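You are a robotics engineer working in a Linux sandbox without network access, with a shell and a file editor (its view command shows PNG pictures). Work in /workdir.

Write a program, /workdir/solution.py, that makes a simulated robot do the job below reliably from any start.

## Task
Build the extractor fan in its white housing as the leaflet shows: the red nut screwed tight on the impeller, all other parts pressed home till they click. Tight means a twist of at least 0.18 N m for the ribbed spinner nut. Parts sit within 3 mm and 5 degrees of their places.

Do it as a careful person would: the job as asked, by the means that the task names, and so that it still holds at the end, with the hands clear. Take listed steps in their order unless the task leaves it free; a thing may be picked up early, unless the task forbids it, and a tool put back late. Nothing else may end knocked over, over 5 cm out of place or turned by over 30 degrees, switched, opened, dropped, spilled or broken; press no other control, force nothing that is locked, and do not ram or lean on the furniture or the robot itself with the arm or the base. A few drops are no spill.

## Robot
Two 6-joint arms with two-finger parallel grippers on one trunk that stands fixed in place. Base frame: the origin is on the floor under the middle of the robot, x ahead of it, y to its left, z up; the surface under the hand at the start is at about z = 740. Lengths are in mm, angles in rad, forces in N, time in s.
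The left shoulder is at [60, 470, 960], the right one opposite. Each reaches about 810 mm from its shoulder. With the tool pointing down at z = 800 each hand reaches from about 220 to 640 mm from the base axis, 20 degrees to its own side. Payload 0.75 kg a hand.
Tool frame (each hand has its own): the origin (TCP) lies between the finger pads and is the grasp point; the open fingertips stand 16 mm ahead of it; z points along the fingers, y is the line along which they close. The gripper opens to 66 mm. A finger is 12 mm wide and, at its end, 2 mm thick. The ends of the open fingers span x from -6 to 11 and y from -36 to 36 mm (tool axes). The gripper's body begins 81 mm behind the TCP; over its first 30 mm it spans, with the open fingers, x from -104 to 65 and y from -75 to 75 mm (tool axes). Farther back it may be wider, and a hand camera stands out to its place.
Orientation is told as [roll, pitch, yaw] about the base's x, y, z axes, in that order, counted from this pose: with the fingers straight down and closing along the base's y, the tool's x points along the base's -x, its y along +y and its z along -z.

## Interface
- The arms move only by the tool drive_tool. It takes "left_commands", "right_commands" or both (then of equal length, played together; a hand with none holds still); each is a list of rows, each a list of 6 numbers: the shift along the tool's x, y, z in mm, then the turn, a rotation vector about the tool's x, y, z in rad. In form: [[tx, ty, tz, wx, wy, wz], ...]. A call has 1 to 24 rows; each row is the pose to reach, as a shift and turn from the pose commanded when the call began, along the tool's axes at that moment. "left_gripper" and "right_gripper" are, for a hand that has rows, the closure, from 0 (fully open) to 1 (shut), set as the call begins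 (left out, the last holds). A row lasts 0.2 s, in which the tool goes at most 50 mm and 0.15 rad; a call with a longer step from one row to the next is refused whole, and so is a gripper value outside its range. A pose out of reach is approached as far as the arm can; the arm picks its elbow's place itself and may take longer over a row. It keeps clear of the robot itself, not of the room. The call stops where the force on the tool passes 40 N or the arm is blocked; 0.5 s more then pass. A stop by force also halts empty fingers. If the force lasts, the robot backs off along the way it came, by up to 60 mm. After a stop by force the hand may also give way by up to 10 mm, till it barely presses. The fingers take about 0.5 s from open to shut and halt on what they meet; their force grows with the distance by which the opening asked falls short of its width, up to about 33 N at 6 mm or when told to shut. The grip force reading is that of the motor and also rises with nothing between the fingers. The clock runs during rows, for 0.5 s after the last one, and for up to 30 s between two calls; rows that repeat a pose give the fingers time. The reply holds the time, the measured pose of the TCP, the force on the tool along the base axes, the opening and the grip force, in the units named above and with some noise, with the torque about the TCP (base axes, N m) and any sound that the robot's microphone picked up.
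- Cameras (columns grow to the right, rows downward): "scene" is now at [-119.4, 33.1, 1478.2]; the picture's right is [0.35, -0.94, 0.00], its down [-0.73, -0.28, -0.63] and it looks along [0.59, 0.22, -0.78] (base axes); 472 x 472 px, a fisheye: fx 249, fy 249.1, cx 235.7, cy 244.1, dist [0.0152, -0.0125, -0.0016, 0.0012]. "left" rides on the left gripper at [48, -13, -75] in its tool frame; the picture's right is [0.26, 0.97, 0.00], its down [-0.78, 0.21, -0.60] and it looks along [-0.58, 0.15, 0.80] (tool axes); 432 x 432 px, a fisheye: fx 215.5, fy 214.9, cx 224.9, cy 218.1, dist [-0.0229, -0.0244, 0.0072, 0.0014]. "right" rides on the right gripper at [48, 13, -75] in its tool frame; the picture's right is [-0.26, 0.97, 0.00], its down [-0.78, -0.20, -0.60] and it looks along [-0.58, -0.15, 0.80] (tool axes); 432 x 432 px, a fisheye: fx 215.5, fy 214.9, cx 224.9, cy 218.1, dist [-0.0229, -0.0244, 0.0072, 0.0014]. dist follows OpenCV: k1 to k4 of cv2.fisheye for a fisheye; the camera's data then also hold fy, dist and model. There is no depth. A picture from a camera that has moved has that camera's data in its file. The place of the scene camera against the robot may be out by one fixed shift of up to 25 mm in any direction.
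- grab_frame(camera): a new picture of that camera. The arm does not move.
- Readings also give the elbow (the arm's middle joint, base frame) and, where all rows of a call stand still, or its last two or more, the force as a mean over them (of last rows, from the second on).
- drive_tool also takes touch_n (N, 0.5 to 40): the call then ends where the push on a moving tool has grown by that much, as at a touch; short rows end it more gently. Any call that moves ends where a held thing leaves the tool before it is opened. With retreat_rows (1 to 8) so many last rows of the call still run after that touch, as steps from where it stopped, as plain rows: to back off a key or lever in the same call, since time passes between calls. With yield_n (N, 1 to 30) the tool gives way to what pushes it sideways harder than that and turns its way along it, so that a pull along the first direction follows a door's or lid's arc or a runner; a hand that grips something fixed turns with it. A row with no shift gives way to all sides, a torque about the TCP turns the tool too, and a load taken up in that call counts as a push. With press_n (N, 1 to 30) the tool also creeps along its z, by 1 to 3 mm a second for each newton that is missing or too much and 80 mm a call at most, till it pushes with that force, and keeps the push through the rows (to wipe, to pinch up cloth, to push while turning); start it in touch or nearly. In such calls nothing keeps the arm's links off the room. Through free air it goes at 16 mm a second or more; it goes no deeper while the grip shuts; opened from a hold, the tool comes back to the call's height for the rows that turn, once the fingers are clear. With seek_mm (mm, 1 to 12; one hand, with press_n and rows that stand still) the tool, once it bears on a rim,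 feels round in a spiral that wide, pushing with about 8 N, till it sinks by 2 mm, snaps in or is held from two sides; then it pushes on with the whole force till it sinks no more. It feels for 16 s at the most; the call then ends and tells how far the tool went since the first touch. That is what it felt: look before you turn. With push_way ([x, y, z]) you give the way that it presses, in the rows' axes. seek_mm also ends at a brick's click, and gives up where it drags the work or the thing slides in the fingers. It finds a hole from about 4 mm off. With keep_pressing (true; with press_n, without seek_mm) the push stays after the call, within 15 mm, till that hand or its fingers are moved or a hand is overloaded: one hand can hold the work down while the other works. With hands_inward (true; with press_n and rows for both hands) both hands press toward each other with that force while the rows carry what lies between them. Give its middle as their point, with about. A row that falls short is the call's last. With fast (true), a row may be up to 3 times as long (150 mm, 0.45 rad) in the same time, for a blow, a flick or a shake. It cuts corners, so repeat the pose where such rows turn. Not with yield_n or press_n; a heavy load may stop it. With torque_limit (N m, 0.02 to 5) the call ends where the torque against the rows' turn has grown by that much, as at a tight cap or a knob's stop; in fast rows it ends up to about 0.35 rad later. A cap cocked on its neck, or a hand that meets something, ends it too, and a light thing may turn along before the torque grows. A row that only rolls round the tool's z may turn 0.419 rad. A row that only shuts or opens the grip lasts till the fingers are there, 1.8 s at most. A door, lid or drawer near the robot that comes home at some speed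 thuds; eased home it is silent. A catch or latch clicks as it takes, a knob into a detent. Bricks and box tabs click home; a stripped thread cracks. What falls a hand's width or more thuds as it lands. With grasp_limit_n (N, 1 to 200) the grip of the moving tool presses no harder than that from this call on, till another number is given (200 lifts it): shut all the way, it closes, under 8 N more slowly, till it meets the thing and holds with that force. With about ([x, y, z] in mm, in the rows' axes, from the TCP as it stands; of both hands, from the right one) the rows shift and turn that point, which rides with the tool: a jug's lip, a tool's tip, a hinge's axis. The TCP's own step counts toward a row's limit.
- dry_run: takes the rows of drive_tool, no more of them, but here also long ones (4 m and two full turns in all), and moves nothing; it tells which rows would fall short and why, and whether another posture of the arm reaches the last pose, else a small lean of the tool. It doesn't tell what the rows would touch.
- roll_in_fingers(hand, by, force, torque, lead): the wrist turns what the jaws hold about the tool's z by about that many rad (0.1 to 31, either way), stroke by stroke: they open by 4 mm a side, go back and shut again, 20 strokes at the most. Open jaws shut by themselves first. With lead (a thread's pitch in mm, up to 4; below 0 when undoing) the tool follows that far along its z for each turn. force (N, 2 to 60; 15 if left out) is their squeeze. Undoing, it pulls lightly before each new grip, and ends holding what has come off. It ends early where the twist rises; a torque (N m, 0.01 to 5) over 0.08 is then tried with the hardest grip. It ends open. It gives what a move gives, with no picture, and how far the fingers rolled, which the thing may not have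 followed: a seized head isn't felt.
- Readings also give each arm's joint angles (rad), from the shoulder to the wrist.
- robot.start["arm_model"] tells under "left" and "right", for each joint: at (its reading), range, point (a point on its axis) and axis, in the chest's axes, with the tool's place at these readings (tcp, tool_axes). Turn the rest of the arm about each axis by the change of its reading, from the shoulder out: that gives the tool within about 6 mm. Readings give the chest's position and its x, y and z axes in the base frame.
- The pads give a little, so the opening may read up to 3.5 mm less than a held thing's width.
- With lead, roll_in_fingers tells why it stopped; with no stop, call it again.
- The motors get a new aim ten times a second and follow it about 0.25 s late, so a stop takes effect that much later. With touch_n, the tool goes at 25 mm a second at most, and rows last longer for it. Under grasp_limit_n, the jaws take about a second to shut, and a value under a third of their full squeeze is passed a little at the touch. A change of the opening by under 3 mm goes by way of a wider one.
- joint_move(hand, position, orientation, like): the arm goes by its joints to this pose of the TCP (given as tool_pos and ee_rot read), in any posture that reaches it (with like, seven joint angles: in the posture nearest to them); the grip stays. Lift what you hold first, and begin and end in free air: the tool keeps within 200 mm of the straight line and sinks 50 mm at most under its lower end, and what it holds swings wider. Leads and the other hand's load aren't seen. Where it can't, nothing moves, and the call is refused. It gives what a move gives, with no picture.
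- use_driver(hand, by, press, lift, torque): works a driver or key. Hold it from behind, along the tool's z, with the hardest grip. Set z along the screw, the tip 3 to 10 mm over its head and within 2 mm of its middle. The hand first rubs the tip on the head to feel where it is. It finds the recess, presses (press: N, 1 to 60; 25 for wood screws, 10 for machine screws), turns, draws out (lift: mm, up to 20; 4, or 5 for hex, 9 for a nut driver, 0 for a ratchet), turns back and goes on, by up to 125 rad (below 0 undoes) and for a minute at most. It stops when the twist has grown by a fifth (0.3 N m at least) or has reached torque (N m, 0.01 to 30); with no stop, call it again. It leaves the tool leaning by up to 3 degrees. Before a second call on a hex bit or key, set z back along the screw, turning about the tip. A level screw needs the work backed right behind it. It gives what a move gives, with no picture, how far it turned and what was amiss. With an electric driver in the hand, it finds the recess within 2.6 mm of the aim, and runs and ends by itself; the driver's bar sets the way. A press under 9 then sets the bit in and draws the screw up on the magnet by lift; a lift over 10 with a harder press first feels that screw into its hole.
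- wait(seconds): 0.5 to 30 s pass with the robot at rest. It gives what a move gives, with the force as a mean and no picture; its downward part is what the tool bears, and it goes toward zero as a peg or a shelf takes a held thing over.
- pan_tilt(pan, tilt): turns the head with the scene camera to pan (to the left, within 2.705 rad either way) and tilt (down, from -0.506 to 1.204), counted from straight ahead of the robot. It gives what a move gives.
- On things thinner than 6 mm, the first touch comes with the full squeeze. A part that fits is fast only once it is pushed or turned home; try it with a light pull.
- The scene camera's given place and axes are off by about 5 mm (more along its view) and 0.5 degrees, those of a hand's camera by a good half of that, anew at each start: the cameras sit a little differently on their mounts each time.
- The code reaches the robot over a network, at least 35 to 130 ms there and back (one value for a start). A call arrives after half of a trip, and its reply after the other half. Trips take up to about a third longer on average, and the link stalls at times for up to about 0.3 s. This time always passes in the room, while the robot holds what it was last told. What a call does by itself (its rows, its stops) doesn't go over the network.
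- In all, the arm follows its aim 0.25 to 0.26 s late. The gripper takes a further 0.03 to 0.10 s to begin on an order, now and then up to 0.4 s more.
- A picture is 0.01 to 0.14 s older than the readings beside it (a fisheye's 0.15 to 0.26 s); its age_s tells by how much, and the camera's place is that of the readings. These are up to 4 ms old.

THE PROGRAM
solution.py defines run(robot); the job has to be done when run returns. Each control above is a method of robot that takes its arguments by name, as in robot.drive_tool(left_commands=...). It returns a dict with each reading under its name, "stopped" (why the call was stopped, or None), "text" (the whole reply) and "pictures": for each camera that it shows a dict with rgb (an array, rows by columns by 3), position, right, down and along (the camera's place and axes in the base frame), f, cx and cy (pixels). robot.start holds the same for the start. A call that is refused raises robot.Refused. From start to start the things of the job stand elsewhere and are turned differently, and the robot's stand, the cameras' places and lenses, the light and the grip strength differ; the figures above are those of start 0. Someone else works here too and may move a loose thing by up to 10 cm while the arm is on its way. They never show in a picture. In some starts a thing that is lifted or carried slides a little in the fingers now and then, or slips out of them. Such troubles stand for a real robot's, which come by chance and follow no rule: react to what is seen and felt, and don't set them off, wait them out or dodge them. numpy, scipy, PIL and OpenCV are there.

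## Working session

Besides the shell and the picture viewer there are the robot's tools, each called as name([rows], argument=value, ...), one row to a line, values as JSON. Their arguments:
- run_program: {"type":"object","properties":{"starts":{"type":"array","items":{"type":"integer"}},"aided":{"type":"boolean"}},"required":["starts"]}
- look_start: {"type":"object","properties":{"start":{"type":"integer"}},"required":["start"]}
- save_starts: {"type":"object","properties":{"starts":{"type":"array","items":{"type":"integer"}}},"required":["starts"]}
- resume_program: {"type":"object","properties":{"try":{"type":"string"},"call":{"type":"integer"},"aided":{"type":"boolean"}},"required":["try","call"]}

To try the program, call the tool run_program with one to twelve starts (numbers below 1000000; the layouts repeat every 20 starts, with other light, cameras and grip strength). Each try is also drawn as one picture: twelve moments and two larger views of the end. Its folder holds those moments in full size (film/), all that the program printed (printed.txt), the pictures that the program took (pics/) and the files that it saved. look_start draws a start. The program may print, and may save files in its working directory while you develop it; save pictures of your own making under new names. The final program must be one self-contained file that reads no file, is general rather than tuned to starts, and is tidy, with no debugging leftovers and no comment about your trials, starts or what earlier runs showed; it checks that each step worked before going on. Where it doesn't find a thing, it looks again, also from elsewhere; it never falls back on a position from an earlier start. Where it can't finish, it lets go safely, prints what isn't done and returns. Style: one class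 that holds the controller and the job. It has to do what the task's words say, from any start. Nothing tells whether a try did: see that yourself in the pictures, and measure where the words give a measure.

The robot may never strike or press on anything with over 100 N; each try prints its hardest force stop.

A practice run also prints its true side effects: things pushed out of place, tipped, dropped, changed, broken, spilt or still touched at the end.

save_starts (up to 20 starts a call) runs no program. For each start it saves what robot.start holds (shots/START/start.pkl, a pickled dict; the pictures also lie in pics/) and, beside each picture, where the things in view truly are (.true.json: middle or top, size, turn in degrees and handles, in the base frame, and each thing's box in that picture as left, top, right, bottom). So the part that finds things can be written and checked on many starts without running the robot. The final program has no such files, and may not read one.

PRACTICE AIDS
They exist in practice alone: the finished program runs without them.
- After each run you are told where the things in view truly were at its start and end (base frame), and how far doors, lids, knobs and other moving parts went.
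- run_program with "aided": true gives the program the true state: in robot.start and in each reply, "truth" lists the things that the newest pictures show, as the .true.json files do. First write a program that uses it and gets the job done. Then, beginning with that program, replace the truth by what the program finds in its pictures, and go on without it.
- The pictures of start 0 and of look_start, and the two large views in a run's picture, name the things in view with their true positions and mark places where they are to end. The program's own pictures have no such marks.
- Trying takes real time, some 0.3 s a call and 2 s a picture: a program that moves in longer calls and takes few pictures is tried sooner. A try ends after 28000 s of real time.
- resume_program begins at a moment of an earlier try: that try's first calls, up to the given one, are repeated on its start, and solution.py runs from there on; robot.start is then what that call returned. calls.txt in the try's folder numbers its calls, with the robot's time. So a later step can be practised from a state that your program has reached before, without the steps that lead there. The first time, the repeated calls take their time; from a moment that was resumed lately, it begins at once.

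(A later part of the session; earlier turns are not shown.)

```bash
cd /workdir; cat src/b_vision.py
```

```text
# ---------------------------------------------------------------- pictures and outlines


def make_picture(data):
    axes = np.array([data['right'], data['down'], data['along']], float).T
    left, _, right = np.linalg.svd(axes)
    told = pose(left @ right, data['position'])
    return Record(rgb=np.asarray(data['rgb'], np.float32), focal=np.array([data['f'], data.get('fy', data['f'])]),
                  centre=np.array([data['cx'], data['cy']]), dist=np.array(data['dist']), told=told, pose=told,
                  blockers=[], classes=None)


def to_pixels(picture, seen):
    """Fisheye projection of points given in the camera's frame."""
    off_axis = np.maximum(np.hypot(seen[..., 0], seen[..., 1]), 1e-9)
    angle = np.arctan2(off_axis, seen[..., 2])
    radius = angle * np.polyval(np.r_[picture.dist[::-1], 1], angle ** 2)
    return picture.centre + picture.focal * (radius / off_axis)[..., None] * seen[..., :2]


def project(picture, points):
    return to_pixels(picture, apply(inverse(picture.pose), points))


def rays(picture, pixels):
    flat = (np.asarray(pixels, float) - picture.centre) / picture.focal
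    radius = angle = norm(flat)
    for _ in range(8):
        angle = radius / np.polyval(np.r_[picture.dist[::-1], 1], angle ** 2)
    seen = np.concatenate([unit(flat) * np.sin(angle)[..., None], np.cos(angle)[..., None]], -1)
    return seen @ picture.pose[:3, :3].T


def on_level(picture, pixels, height):
    way, eye = rays(picture, pixels), picture.pose[:3, 3]
    return eye + way * ((height - eye[2]) / np.minimum(way[..., 2], -1e-3))[..., None]


def sample(image, pixels):
    pixels = pixels.astype(np.float32)
    return cv2.remap(image, pixels[..., 0], pixels[..., 1], cv2.INTER_LINEAR)


def in_frame(picture, pixels, border=4):
    size = np.array(picture.rgb.shape[1::-1])
    inside = (pixels > border).all(-1) & (pixels < size - 1 - border).all(-1)
    return inside & (norm((pixels - picture.centre) / picture.focal) < 1. - border / picture.focal[0])


def circle(radius, centre=(0, 0), corners=32):
    angles = np.arange(corners) * 2 * np.pi / corners
    return radius * np.c_[np.cos(angles), np.sin(angles)] + centre


def rectangle(half_x, half_y, centre=(0, 0)):
    return np.array([[1., -1], [1, 1], [-1, 1], [-1, -1]]) * [half_x, half_y] + centre


def solid(*levels):
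    """A convex body from stacked (height, polygon) levels, with its faces and edges."""
    corner = np.array([np.c_[polygon, np.full(len(polygon), height)] for height, polygon in levels], float)
    following = np.roll(corner, -1, 1)
    sides = unit(np.cross(following[1:] - corner[:-1], corner[1:] - following[:-1]))
    up = np.tile([0., 0, 1], (1, corner.shape[1], 1))
    normal = np.concatenate([-up, sides, up])
    offset = (normal * np.concatenate([corner[:1], corner[:-1], corner[-1:]])).sum(2)
    face = np.arange(offset.size).reshape(offset.shape)
    return Record(normal=normal.reshape(-1, 3), offset=offset.ravel(), corners=corner.reshape(-1, 3),
                  start=np.concatenate([corner, corner[:-1]]).reshape(-1, 3),
                  end=np.concatenate([following, corner[1:]]).reshape(-1, 3),
                  face_a=np.r_[face[:-1].ravel(), face[1:-1].ravel()],
                  face_b=np.r_[face[1:].ravel(), np.roll(face[1:-1], 1, 1).ravel()])


def prism(polygon, bottom, top):
    return solid((bottom, polygon), (top, polygon))


def turned_body(*profile):
    return solid(*[(height, circle(radius)) for height, radius in profile])


def silhouette(body, eye):
    """Starts, ends and outward directions of the edges that bound a convex body as seen from `eye`."""
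    facing = body.normal @ eye > body.offset
    rim = facing[body.face_a] != facing[body.face_b]
    return body.start[rim], body.end[rim], body.normal[body.face_a[rim]] + body.normal[body.face_b[rim]]


def loop(polygon, height):
    """A level polygon as edges, in the form of `silhouette`."""
    start = np.c_[polygon, np.full(len(polygon), height)]
    end = np.roll(start, -1, 0)
    return start, end, np.cross(end - start, [0, 0, 1])


def hidden(body, eye, points, margin=0.):
    """Which points a convex body, grown by `margin`, hides from `eye`."""
    a = body.normal @ eye - body.offset - margin
    b = points @ body.normal.T - body.offset - margin
    crossing = a / np.where(a == b, 1e-9, a - b)
    enter = np.where((a > 0) & (b <= 0), crossing, 0).max(1)
    leave = np.where((a <= 0) & (b > 0), crossing, 1).min(1)
    return (enter < leave) & ~((a > 0) & (b > 0)).any(1)


def unblocked(picture, points, blockers=()):
    free = np.ones(len(points), bool)
    for body, T, margin in list(picture.blockers) + list(blockers):
        back = inverse(T)
        free &= ~hidden(body, apply(back, picture.pose[:3, 3]), apply(back, points), margin)
    return free


def edge_points(picture, model, T, blockers=(), spacing=3.):
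    """Points along the edges of a model at pose T that the picture should show.

    A model's `edges(eye)` lists (starts, ends, outward directions, colour); the colour is a weighting of red, green
    and blue that falls across the edge going outward, or zero for any change. Its `bodies` hide edges behind them.
    """
    eye = apply(inverse(T), picture.pose[:3, 3])
    found = []
    for start, end, outward, colour in model.edges(eye):
        length = norm(project(picture, apply(T, start)) - project(picture, apply(T, end)))
        run = np.r_[0, np.cumsum(np.minimum(length, 400))]
        at = np.arange(spacing / 2, run[-1], spacing)
        i = np.searchsorted(run, at) - 1
        part = (at - run[i]) / (run[i + 1] - run[i])
        found.append((start[i] + (end - start)[i] * part[:, None], (end - start)[i], outward[i],
                      np.tile(colour, (len(i), 1))))
    points, along, outward, colour = (np.concatenate(column) for column in zip(*found))
    pixels = project(picture, apply(T, points))
    own = [(body, T, -.3) for body in model.bodies]
    keep = in_frame(picture, pixels) & unblocked(picture, apply(T, points), own + list(blockers))
    points, pixels = points[keep], pixels[keep]
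    tangent = unit(project(picture, apply(T, points + .01 * unit(along[keep]))) - pixels)
    normal = tangent[:, ::-1] * [1, -1]
    away = project(picture, apply(T, points + .01 * unit(outward[keep]))) - pixels
    normal *= np.sign((normal * away).sum(1))[:, None]
    return Record(points=points, pixels=pixels, normal=normal, colour=colour[keep].astype(np.float32))


def match_edges(picture, edges, reach):
    """Looks across each edge point for the best step; adds where it lies and how much it counts."""
    offsets = np.arange(-reach - 1, reach + 1.01, .5)
    line = edges.pixels[:, None] + offsets[None, :, None] * edges.normal[:, None]
    aside = (edges.normal[:, ::-1] * [1, -1])[:, None]
    profile = sum(sample(picture.rgb, line + k * aside) for k in (-1, 0, 1)) / 3
    change, offsets = profile[:, :-2] - profile[:, 2:], offsets[1:-1]
    fall = np.where(edges.colour.any(1)[:, None], (change * edges.colour[:, None]).sum(2), norm(change) / 1.7)
    best = np.argmax((fall * np.exp(-.5 * (offsets / reach) ** 2))[:, 1:-1], 1) + 1
    before, peak, after = (fall[np.arange(len(fall)), best + k] for k in (-1, 0, 1))
    offset = offsets[best] + .5 * np.clip(.5 * (before - after) / np.minimum(before - 2 * peak + after, -1e-6), -1, 1)
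    edges.found = edges.pixels + offset[:, None] * edges.normal
    edges.weight = np.clip(peak / 20, 0, 1) * (peak > 4) * (peak >= np.maximum(before, after))
    return edges


def edge_error(picture, edges, T):
    return ((edges.found - project(picture, apply(T, edges.points))) * edges.normal).sum(1)


def fit(pictures, model, T, spread, reaches=(6, 4, 2.5, 2), blockers=(), prior=None):
    """Refines a model's pose on its edges in one or more pictures.

    `spread` is how far the pose may stray from `prior` along and about the model's own axes. Returns the pose, the
    information that the pictures hold on it, and the share and number of edge points that agree.
    """
    prior = T if prior is None else prior
    hold = np.diag(1 / np.maximum(spread, 1e-6) ** 2)
    nudges = [from_twist(twist) for twist in np.eye(6) * 1e-4]
    result = Record(pose=T, information=np.zeros((6, 6)), share=0., count=0)
    for reach in reaches:
        views = [(picture, edge_points(picture, model, T, blockers)) for picture in pictures]
        views = [(picture, match_edges(picture, edges, reach)) for picture, edges in views if len(edges.points)]
        if not views:
            return result
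        weight = np.concatenate([edges.weight for _, edges in views])
        for _ in range(3):
            error, *nudged = (np.concatenate([edge_error(picture, edges, T @ nudge) for picture, edges in views])
                              for nudge in [np.eye(4)] + nudges)
            slope = (error - np.array(nudged)).T / 1e-4
            trust = weight / (1 + (error / (reach / 4)) ** 2)
            information = slope.T @ (slope * trust[:, None])
            pull = slope.T @ (trust * error) - hold @ to_twist(inverse(prior) @ T)
            T = T @ from_twist(np.linalg.solve(information + hold, pull))
    agree = (abs(error) < 1.2) & (weight > 0)
    return Record(pose=T, information=information, share=agree.mean(), count=agree.sum())


def slide_into_place(picture, model, T, reach, turns=(0,), scales=(1,), blockers=()):
    """Where the model's outline best fits the picture when slid, turned and scaled: its edge points and pixels."""
    edges = edge_points(picture, model, T, blockers, spacing=4)
    if len(edges.points) < 10:
        return edges, None
    blur = cv2.GaussianBlur(picture.rgb, (0, 0), 2.)
    across, down = cv2.Sobel(blur, -1, 1, 0) / 8, cv2.Sobel(blur, -1, 0, 1) / 8
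    offsets = np.arange(-reach, reach + 1, 2)
    slides = np.stack(np.meshgrid(offsets, offsets), -1).reshape(-1, 2)
    middle, best, best_score = edges.pixels.mean(0), None, -np.inf
    for turn in turns:
        for scale in scales:
            pixels = (edges.pixels - middle) @ rot_z(turn)[:2, :2].T * scale + middle
            tried = pixels[:, None] + slides
            rise = sum((sample(slope, tried) * edges.colour[:, None]).sum(2) * edges.normal[:, k:k + 1]
                       for k, slope in enumerate((across, down)))
            score = np.clip(-rise, -4, 10).sum(0)
            if score.max() > best_score:
                best, best_score = pixels + slides[score.argmax()], score.max()
    return edges, best


def pose_from_pixels(picture, points, pixels, T, spread):
    """The pose near T that puts model points on these pixels."""
    prior, hold = T, np.diag(1 / np.maximum(spread, 1e-6) ** 2)
    for _ in range(5):
        now = project(picture, apply(T, points))
        slope = np.stack([(project(picture, apply(T @ from_twist(twist), points)) - now).ravel() / 1e-4
                          for twist in np.eye(6) * 1e-4], 1)
        pull = slope.T @ (pixels - now).ravel() - hold @ to_twist(inverse(prior) @ T)
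        T = T @ from_twist(np.linalg.solve(slope.T @ slope + hold, pull))
    return T


def straight_edges(picture):
    """The pixels at both ends of each long straight edge in a picture."""
    def curved(flat):
        return to_pixels(picture, np.concatenate([(flat - 330) / 220, np.ones_like(flat[..., :1])], -1))
    straightened = sample(picture.rgb, curved(np.dstack(np.meshgrid(np.arange(660.), np.arange(660.)))))
    lines = cv2.createLineSegmentDetector(quant=1.).detect(straightened.mean(2).astype(np.uint8))[0]
    lines = np.zeros((0, 2, 2)) if lines is None else lines.reshape(-1, 2, 2).astype(float)
    return curved(lines[norm(lines[:, 0] - lines[:, 1]) > 25])


def edges_in_space(pictures, heights, shortest, longest):
    """The ends of straight edges, clearest first, each put at the heights at which the other pictures show it too."""
    levels, found = np.array([pair for pair in product(heights, repeat=2) if np.ptp(pair) < longest / 2]), []
    blurs = [cv2.GaussianBlur(picture.rgb.mean(2), (0, 0), 1.2) for picture in pictures]
    slopes = [np.dstack([cv2.Sobel(blur, -1, 1, 0), cv2.Sobel(blur, -1, 0, 1)]) / 8 for blur in blurs]
    for ends in (on_level(picture, pixels, levels) for picture in pictures for pixels in straight_edges(picture)):
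        length = norm(ends[:, 0] - ends[:, 1])
        fitting, contrast = np.flatnonzero((shortest < length) & (length < longest)), []
        if len(fitting):
            for picture, slope in zip(pictures, slopes):
                line = project(picture, np.linspace(ends[fitting, 0], ends[fitting, 1], 14, axis=1))
                across = unit(line[:, -1:] - line[:, :1])[..., ::-1] * [1, -1]
                contrast.append(abs(np.clip((sample(slope, line) * across).sum(2), -6, 6).mean(1)))
            score = np.median(contrast, 0) + np.mean(contrast, 0)
            best = fitting[score.argmax()]
            found.append((score.max() * length[best] ** .5, ends[best]))
    return [ends for _, ends in sorted(found, key=lambda edge: -edge[0])]


def ramp(values, start, end):
    return np.clip((values - start) / (end - start), 0, 1)


def colour_classes(picture, table_height):
    """How much each pixel looks like each kind of surface, judged against the table's own colour; NaN if unseen."""
    rows, columns = picture.rgb.shape[:2]
    pixels = np.stack(np.meshgrid(np.arange(0, columns, 3), np.arange(0, rows, 3)), -1).reshape(-1, 2)
    places = on_level(picture, pixels, table_height + 10)
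    seen = in_frame(picture, pixels) & (rays(picture, pixels)[:, 2] < -.1) & unblocked(picture, places)
    tone = np.log(cv2.GaussianBlur(picture.rgb, (0, 0), .7) + 6)
    table = tone[pixels[:, 1], pixels[:, 0]][seen & (norm(places[:, :2] - [550, 0]) < 520)]
    blueness = table[:, 2] - table[:, 0]
    tone = tone - np.median(table[blueness > np.percentile(blueness, 85) - .12], 0)
    warm, green, light = tone @ np.float32([1, 0, -1]), tone @ np.float32([-1, 2, -1]), tone.mean(2)
    plain = ramp(abs(green), .35, .2)
    neutral = ramp(warm, .1, .22) * ramp(warm, .7, .5) * plain
    classes = {'table': ramp(warm, .22, .1) * plain * ramp(light, -1.1, -.8), 'dark': ramp(light, -.45, -.9) * plain,
               'grey': neutral * ramp(light, -1.1, -.8), 'white': neutral * ramp(light, .1, .3),
               'warm': ramp(warm, .45, .75) * ramp(green, -.45, -.25), 'green': ramp(green, .25, .7),
               'red': ramp(warm, .45, .75) * ramp(green, -.25, -.5)}
    seen = np.kron(seen.reshape(-1, len(range(0, columns, 3))), np.ones((3, 3)))[:rows, :columns]
    return {name: np.where(seen, image, np.nan).astype(np.float32) for name, image in classes.items()}


def likeness(picture, marks, places, axes):
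    """For each place, how well the picture shows the colours of a model's marks there; NaN where it can't tell."""
    score = np.ones(len(places))
    for name, points in marks:
        pixels = project(picture, places[:, None] + points @ axes.T).astype(np.float32)
        values = cv2.remap(picture.classes[name], pixels[..., 0], pixels[..., 1], cv2.INTER_NEAREST,
                           borderValue=np.nan)
        known = np.isfinite(values).sum(1)
        score *= np.where(known > .4 * len(points), np.nansum(values, 1) / np.maximum(known, 1), np.nan)
    return score


def search(pictures, marks, places, yaws, count=3):
    """The few likely upright poses of a model's marks among these places and yaws, each with its score."""
    scores = np.array([[likeness(picture, marks, places, rot_z(yaw)) for picture in pictures] for yaw in yaws])
    scores = np.nansum(scores, 1) / np.maximum(np.isfinite(scores).sum(1), 1)
    found = []
    for _ in range(count):
        turn, at = np.unravel_index(scores.argmax(), scores.shape)
        if scores[turn, at] < max([.12] + [score / 2 for score, _ in found]):
            break
        near = norm(places - places[at]) < 12
        weight = ramp(scores[turn], .85 * scores[turn, at], scores[turn, at] + 1e-6) * near + 1e-9 * near
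        found.append((scores[turn, at], pose(rot_z(yaws[turn]), weight @ places / weight.sum())))
        scores[:, norm(places - places[at]) < 25] = 0
    return found
```

```bash
cd /workdir; cat src/c_models.py
```

```text
# ---------------------------------------------------------------- the things

TABLE = 740.
PLATE = 65.                                                          # top of the housing above the table
ANY, BRIGHT, DARK = np.zeros(3), np.full(3, 1 / 3), np.full(3, -1 / 3)
WHITE_ON_BLUE, DARK_ON_WHITE, WARM = np.array([1, 0, -.3]), np.array([0, 0, -1.]), np.array([.8, 0, -.8])
RED, GREEN = np.array([.8, -.4, -.4]), np.array([-.5, 1, -.5])
NOTCHES = np.arange(-2, 3) * 28.                                     # where the slats stand in their stand
SLOTS = np.arange(2, -3, -1) * 19.                                   # and where in the cover
DIP = 2.5                                                            # degrees by which a slat's far end leads
FIRMLY = 7.5                                                         # the push that takes a part down after its click
STROKE = .25                                                         # the nut's way down the shaft in one stroke
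SLATS = tuple(f'{order} slat' for order in ('first', 'second', 'third', 'fourth', 'fifth'))


def finger_bodies(width):
    shape = ((-90, -26, 24, 0, 28), (-45, -30, 30, 0, 27), (16.5, -3, 10, 0, 2.5))
    return [solid(*[(z, rectangle((x1 - x0) / 2, (y1 - y0) / 2, ((x0 + x1) / 2, side * (width + y0 + y1) / 2)))
                    for z, x0, x1, y0, y1 in shape]) for side in (1, -1)]


HAND_BODIES = [prism(rectangle(28, 76), -135, -78), prism(rectangle(22, 38, (44, 0)), -100, -71),
               prism(rectangle(40, 36, (-65, 0)), -135, -81), prism(rectangle(32, 40), -240, -135)]
BASE = prism(rectangle(228, 600), 0, 778)


def skin(bodies, spacing=10.):
    """Points along the edges of some bodies."""
    return np.unique(np.concatenate([np.linspace(start, end, int(norm(end - start) / spacing) + 2)
                                     for body in bodies for start, end in zip(body.start, body.end)]).round(1), axis=0)


@lru_cache(None)
def hand_skin(width):
    return np.concatenate([skin(finger_bodies(width), 5.), skin(HAND_BODIES)])


def distance(body, T, points):
    """The least distance from points to a convex body at pose T; a little short beside its edges."""
    local = apply(inverse(T), points)
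    low, high = body.corners.min(0), body.corners.max(0)
    boxed = np.maximum(low - local, local - high).max(1)
    near = boxed < max(boxed.min(), 0) + 25
    return np.maximum((local[near] @ body.normal.T - body.offset).max(1), boxed[near]).min()


def clearance(points, obstacles):
    """How far points stay from the obstacles, the robot's base and the table, to which they may come a little nearer."""
    return min([points[:, 2].min() - TABLE + 6, distance(BASE, np.eye(4), points)]
               + [distance(body, T, points) for body, T in obstacles])


def ring(radius, height, corners=10):
    return np.c_[circle(radius, corners=corners), np.full(corners, height)]


def grid(xs, ys, height):
    return np.array([[x, y, height] for x in xs for y in ys], float)


def frame(half_x, half_y, height):
    """Corners and middles of the sides of a level rectangle."""
    return np.delete(grid((-half_x, 0, half_x), (-half_y, 0, half_y), height), 4, 0)


def turns(count, period):
    return [pose(rot_z(period * k / count)) for k in range(count)]


def plain_model(body, colour, marks, period, knobs=(), knob_colour=ANY):
    """A convex part of one colour, with `knobs` on it; `period` is the turn after which it looks the same, 0 if round."""
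    def edges(eye):
        return [(*silhouette(body, eye), colour)] + [(*silhouette(knob, eye), knob_colour) for knob in knobs]
    return Record(edges=edges, bodies=[body, *knobs], hull=body, marks=marks, period=period,
                  starts=turns(12, period) if period else [np.eye(4)])


def block(half_x, half_y, height):
    """A box with a bevel round its foot."""
    outline = rectangle(half_x, half_y)
    return solid((0, rectangle(half_x - 1.4, half_y - 1.4)), (1.4, outline), (height, outline))


def housing_model():
    sockets = [prism(circle(12.2, (0, 72.2)), 0, 6.7), prism(rectangle(23.45, 11.4, (0, -72.2)), 0, 6.7),
               prism(rectangle(12.3, 17.35, (-72.1, 0)), 0, 6.9)]
    plate = prism(rectangle(93.1, 93.1), -2.8, 0)

    def edges(eye):
        return ([(*silhouette(socket, eye), DARK_ON_WHITE) for socket in sockets]
                + [(*silhouette(plate, eye), WHITE_ON_BLUE), (*loop(circle(50.4, corners=72), 0), DARK)])
    posts = [prism(rectangle(8, 8, centre), 0, 13) for centre in rectangle(82, 82)]
    return Record(edges=edges, bodies=sockets, hull=prism(rectangle(93.1, 93.1), -PLATE, 0), posts=posts)


def motor_model():
    can = turned_body((0, 21), (29, 21), (30, 20))
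    boss = turned_body((30, 9), (36.3, 9), (37, 8.3))
    shaft = turned_body((37, 4), (71, 4), (72, 3))

    def edges(eye):
        band = [(*loop(circle(21.1), height)[:2], np.tile([0, 0, way], (32, 1)), DARK_ON_WHITE)
                for height, way in ((14.9, -1), (22.7, 1))]
        return band + [(*silhouette(can, eye), ANY), (*silhouette(boss, eye), DARK), (*silhouette(shaft, eye), ANY)]
    return Record(edges=edges, bodies=[can, boss, shaft], hull=turned_body((0, 21), (30, 21), (72, 4)), period=0,
                  starts=[np.eye(4)],
                  marks=[('grey', ring(15, 30)), ('dark', ring(7, 34)), ('table', ring(38, 20))])


def impeller_model():
    hub, neck = turned_body((0, 18), (15.5, 18)), turned_body((15.5, 13.6), (25.3, 13.6), (26, 12.9))
    strip = rectangle(14.7, .5, (32.8, 0))
    blades = [solid(*[(height, strip @ rot_z(angle + lag)[:2, :2].T) for height, lag in ((2.8, -.63), (15.6, 0))])
              for angle in np.arange(7) * 2 * np.pi / 7]

    def edges(eye):
        return ([(*silhouette(body, eye), ANY) for body in blades + [neck]]
                + [(*loop(circle(17.8), 15.3), ANY), (*loop(circle(4.3), 26), DARK)])
    return Record(edges=edges, bodies=blades + [hub, neck], hull=turned_body((0, 48), (16, 48), (26, 14)),
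                  period=2 * np.pi / 7, starts=turns(4, 2 * np.pi / 7),
                  marks=[('grey', ring(10, 26)), ('grey', ring(32, 9, 16)), ('table', ring(58, 8))])


def cover_model():
    shell = prism(rectangle(93.1, 93.1), 0, 42)
    walls = [prism(rectangle(*halves), 0, 42) for way in (-74.9, 74.9)
             for halves in ((18.2, 93.1, (way, 0)), (93.1, 18.2, (0, way)))]
    teeth = [prism(rectangle(6.5, 3.8, (x, y)), 28, 42) for x in SLOTS[1:] + 9.5 for y in (-60.5, 60.5)]

    def edges(eye):
        start, end, outward = loop(rectangle(56.7, 56.8), 42)
        near = ((start - eye) * outward).sum(1) < 0
        gaps = [loop(rectangle(3, 3.3, (x, y)), 42) for x in SLOTS for y in (-60.5, 60.5)]
        return [(*silhouette(shell, eye), WHITE_ON_BLUE), (start[near], end[near], -outward[near], BRIGHT),
                (*(np.concatenate([gap[k][::2] for gap in gaps]) for k in range(3)), DARK)]
    return Record(edges=edges, bodies=[], hull=shell, pieces=walls, teeth=teeth, period=np.pi, starts=turns(2, np.pi),
                  marks=[('white', np.r_[frame(66, 70, 42), frame(84, 84, 42)]), ('table', frame(116, 116, 30)),
                         ('table', frame(20, 20, 42))])


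def end_edges(slat, eye):
    """The short edges in the outline of a slat that lies along y."""
    outline = silhouette(slat, eye)
    return (*(column[abs(outline[0] - outline[1])[:, 1] < 2] for column in outline), ANY)


def slat_model():
    body = solid(*[(height, rectangle(2.5 - bevel, 63.5 - bevel)) for height, bevel in ((0, 1), (1, 0), (19, 0), (20, 1))])

    def edges(eye):
        brim = np.array([[[2.5 * np.sign(eye[0]), y, 19]] for y in (-63, 63)])
        corner = np.sign(eye) * [2.5, 63.5, 0] + np.array([[[0, 0, 1]], [[0, 0, 19]]])
        return ([(*silhouette(body, eye), ANY), (*brim, np.array([[0, 0, -1.]]), BRIGHT)] + [end_edges(body, eye)] * 2
                + [(*corner, np.array([[np.sign(eye[0]), 0, 0]]), ANY)] * int(abs(eye[1]) > 63.5))
    return Record(edges=edges, bodies=[body], hull=prism(rectangle(2.5, 63.5), 0, 20), period=np.pi)


@lru_cache(None)
def stand_model(notches):
    """The stand with slats in the given notches."""
    base = prism(rectangle(70, 50), 0, 10)
    cuts = np.r_[-70, (NOTCHES[:, None] + [-3.3, 3.3]).ravel(), 70].reshape(-1, 2)
    blocks = [prism(rectangle((end - start) / 2, 5, ((start + end) / 2, y)), 10, 17)
              for start, end in cuts for y in (-45, 45)]
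    slats = [prism(rectangle(2.5, 63.5, (NOTCHES[k], 0)), 10, 29.5) for k in notches]

    def edges(eye):
        return ([(*silhouette(base, eye), WARM)] + [(*silhouette(block, eye), ANY) for block in blocks]
                + [(*loop(rectangle(2.4, 63.4, (NOTCHES[k], 0)), 29.5), BRIGHT) for k in notches]
                + [end_edges(slat, eye) for slat in slats] * 2)
    return Record(edges=edges, bodies=slats + blocks, hull=prism(rectangle(70, 64), 0, 30),
                  pieces=[base] + slats + blocks, period=np.pi, starts=[shift(x) for x in (0, -28, -14, 14, 28)],
                  marks=[('warm', grid((-66, -42, -14, 14, 42, 66), (-42, 0, 42), 12)),
                         ('table', np.r_[grid((-84, 84), (-40, 0, 40), 12), grid((-42, -14, 14, 42), (-66, 66), 12)])])


HOUSING = housing_model()
MODELS = {
    'motor': motor_model(),
    'impeller': impeller_model(),
    'nut': plain_model(turned_body((0, 11.8), (1.1, 12.9), (10.4, 12.9), (15.8, 7.9)), RED,
                       [('red', ring(8, 11)), ('table', ring(26, 9))], 0, [prism(circle(4, corners=12), -.2, 0)], -RED),
    'capacitor': plain_model(turned_body((0, 9), (23.7, 9), (25, 8)), WARM,
                             [('warm', np.r_[ring(4, 4, 4), ring(4, 11, 4)]), ('table', ring(24, 13))], 0,
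                             [prism(circle(7.15, corners=16), 25, 25.2)], -WARM),
    'timer': plain_model(block(20, 8, 23), GREEN,
                         [('green', grid((-16, -9, 9, 16), (-4, 4), 20)), ('table', frame(32, 20, 15))], np.pi,
                         [prism(circle(4.45, corners=16), 23, 25.2)], -GREEN),
    'switch': plain_model(block(8.9, 14, 22), DARK,
                          [('dark', grid((-5, 5), (-10, 0, 10), 12)), ('table', frame(21, 26, 12))], np.pi,
                          [prism(circle(2.45, (0, y), 12), 22, 24) for y in (-8, 8)], WARM),
    'cover': cover_model(),
    'stand': stand_model((0, 1, 2, 3, 4)),
    **dict.fromkeys(SLATS, slat_model())}
ON_SIDE, ON_END, UPSIDE_DOWN = rot_x(np.pi / 2), rot_y(np.pi / 2), rot_x(np.pi)
FALLS = {'motor': [ON_SIDE], **dict.fromkeys(('nut', 'capacitor'), [ON_SIDE, UPSIDE_DOWN]),
         **dict.fromkeys(('timer', 'switch'), [ON_SIDE, ON_END, UPSIDE_DOWN])}
BADGES = {'capacitor': ring(3, 25, 4), 'timer': ring(2, 25, 4), 'switch': grid((0,), (-8, 8), 24)}


def middle(model):
    """The middle of a part's main body."""
    return np.array([0, 0, model.bodies[0].corners[:, 2].max() / 2])


def foot(model, T):
    """The height of a part's lowest point."""
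    return apply(T, model.hull.corners)[:, 2].min()


def laid(model, axes, spot):
    """The pose in which a part with these axes rests on a spot."""
    return pose(axes, spot - [*(axes @ middle(model))[:2], foot(model, pose(axes))])


def about_slat(axes):
    """A turn of a slat about its middle."""
    return turned(np.eye(4), axes, np.array([0, 0, 10.]))


SLAT_TURNS = [about_slat(axes) for axes in (np.eye(3), rot_z(np.pi), rot_x(np.pi), rot_y(np.pi))]


def slat_grip(lean, along, flat=False):
    """A slat's pose in fingers that hold it `along` mm left of its middle, by its faces or, `flat`, by its edges."""
    axes = leaning(-90, lean)
    return inverse(pose(axes, [0, along, 10 - flat] - axes @ TIP)) @ about_slat(rot_y(flat * np.pi / 2))


def slats_along(ends):
    """The poses of a slat, on edge or flat, that has this piece of a long edge."""
    way = unit(ends[1] - ends[0])
    side, spare = unit(np.cross(way, [0, 0, 1])), max(63.5 - norm(ends[1] - ends[0]) / 2, 0)
    edge = pose(np.c_[side, way, np.cross(side, way)], ends.mean(0))
    poses = [edge @ pose(rot_y(roll)) @ shift(y=y) for roll in np.arange(4) * np.pi / 2
             for y in ((-spare, spare) if spare > 4 else (0,))]
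    return [T if T[2, 2] > -.5 else T @ SLAT_TURNS[3] for T in poses]


def stray_slat(pictures, near, things, likely):
    """The best fit of a slat that lies anyhow on or among the `things`, at `likely` poses or any others `near` a place.

    It has to be pale, to end where a slat ends, and to rest on something without sinking into it.
    """
    model, hiders, fits = MODELS[SLATS[0]], [(body, T, 0.) for body, T in things], []
    known = KDTree(np.concatenate([apply(T, skin([body], 3.)) for body, T in things]))
    edges = [ends for ends in edges_in_space(pictures, np.arange(TABLE - 2, TABLE + 140, 2.5), 35, 135)
             if norm((ends.mean(0) - near)[:2]) < 220 and np.mean(known.query(np.linspace(*ends, 9))[0] < 4) < .7]
    for guess in likely + [T for ends in edges[:30] for T in slats_along(ends) if foot(model, T) > TABLE - 8]:
        found = fit(pictures, model, guess, np.array([4, 5, 4, .1, .03, .1]), (5, 3, 2, 1.5), hiders)
        core = apply(found.pose, grid((0,), np.arange(-55, 56, 11), 10))
        if found.share > .45 and clearance(core, things) > -1 and clearance(apply(found.pose, skin([model.hull])), things) < 12:
            pale = np.concatenate([sample(picture.classes['grey'], project(picture, core)[None])[0][unblocked(picture, core, hiders)]
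                                   for picture in pictures])
            beyond = max(fit(pictures, model, found.pose @ shift(y=y), np.zeros(6), (1.5,), hiders).count for y in (-50, 50))
            found.score = found.share * (found.count - beyond / 2) * np.nansum(pale) / max(np.isfinite(pale).sum(), 1)
            found.b = beyond / found.count
            fits.append(found)
    return fits


def badge_weight(pictures, name, T):
    """Over 1 where pictures that face a part's top show its knobs or its disc, under 1 where they show its plain colour."""
    facing = [picture for picture in pictures if name in BADGES
              and unit(apply(inverse(T), picture.pose[:3, 3]) - BADGES[name][0])[2] > .4]
    plain = [likeness(picture, [(MODELS[name].marks[0][0], BADGES[name])], T[None, :3, 3], T[:3, :3])[0]
             for picture in facing]
    plain = [value for value in plain if np.isfinite(value)]
    return 1.3 - .8 * np.mean(plain) if plain else 1.


def convincing(name, found, strictness=1.):
    """Whether a fit shows a thing. Grey blades have faint edges; long straight edges also match when far out."""
    needed = {'impeller': .25, 'cover': .46, 'stand': .44, **dict.fromkeys(SLATS, .38)}.get(name, .33)
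    return found.share > needed * strictness and found.count > 10


def job(hand, across, corner, leans, seat, hover, rim, limit, button):
    """How a part is handled.

    It is `across` wide between the jaws, which take it at one of `leans` with the fingers' lowest corner at `corner`
    (ahead, left, above its foot). It is measured `hover` above its `seat` on the housing, first meets that `rim` above
    it, is pushed with up to `limit` N while held, and after that is pressed at its `button`.
    """
    return Record(hand=hand, across=across, corner=np.array(corner, float), leans=leans, seat=seat, hover=hover,
                  rim=rim, limit=limit, button=button, play=16 if across > 6 else 7)


JOBS = {
    'motor': job('left', 8, (3, 0, 48), (42, 46), (0, 0, -55), 62, 13, 13, (0, 0, 72)),
    'impeller': job('left', 27.2, (3, 0, 18), (42, 46), (0, 0, -17), 50, 35, 5, None),
    'nut': job('right', 26, (4, 0, 2.5), (46, 50), (0, 0, 9), 22, 8, 0, None),
    'capacitor': job('left', 18, (3, 0, 12), (42, 35, 48, 54), (0, 72.2, 0), 20, 7, 13, (0, 0, 25)),
    'timer': job('right', 16, (3, 0, 12), (42, 35, 46, 30, 50, 25, 54, 58, 62), (0, -72.2, 0), 20, 7, 13, (-10, 0, 23)),
    'switch': job('right', 28, (2, 0, 11.5), (42, 35, 46, 30, 50, 25, 54, 58, 62), (-72.1, 0, 0), 20, 7, 13, (0, 0, 22)),
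    'cover': job('right', 36.4, (3, -74.9, 30), (40, 35, 45, 30, 25, 50, 55), (0, 0, 0), 30, 13, 8, (0, -74.9, 42)),
    **{name: job('left', 5, (0, 0, 10), (62, 58, 52, 46, 38, 30, 22), (x, 0, 29), 26, 13, 4, (0, 0, 20))
       for name, x in zip(SLATS, SLOTS)}}
```

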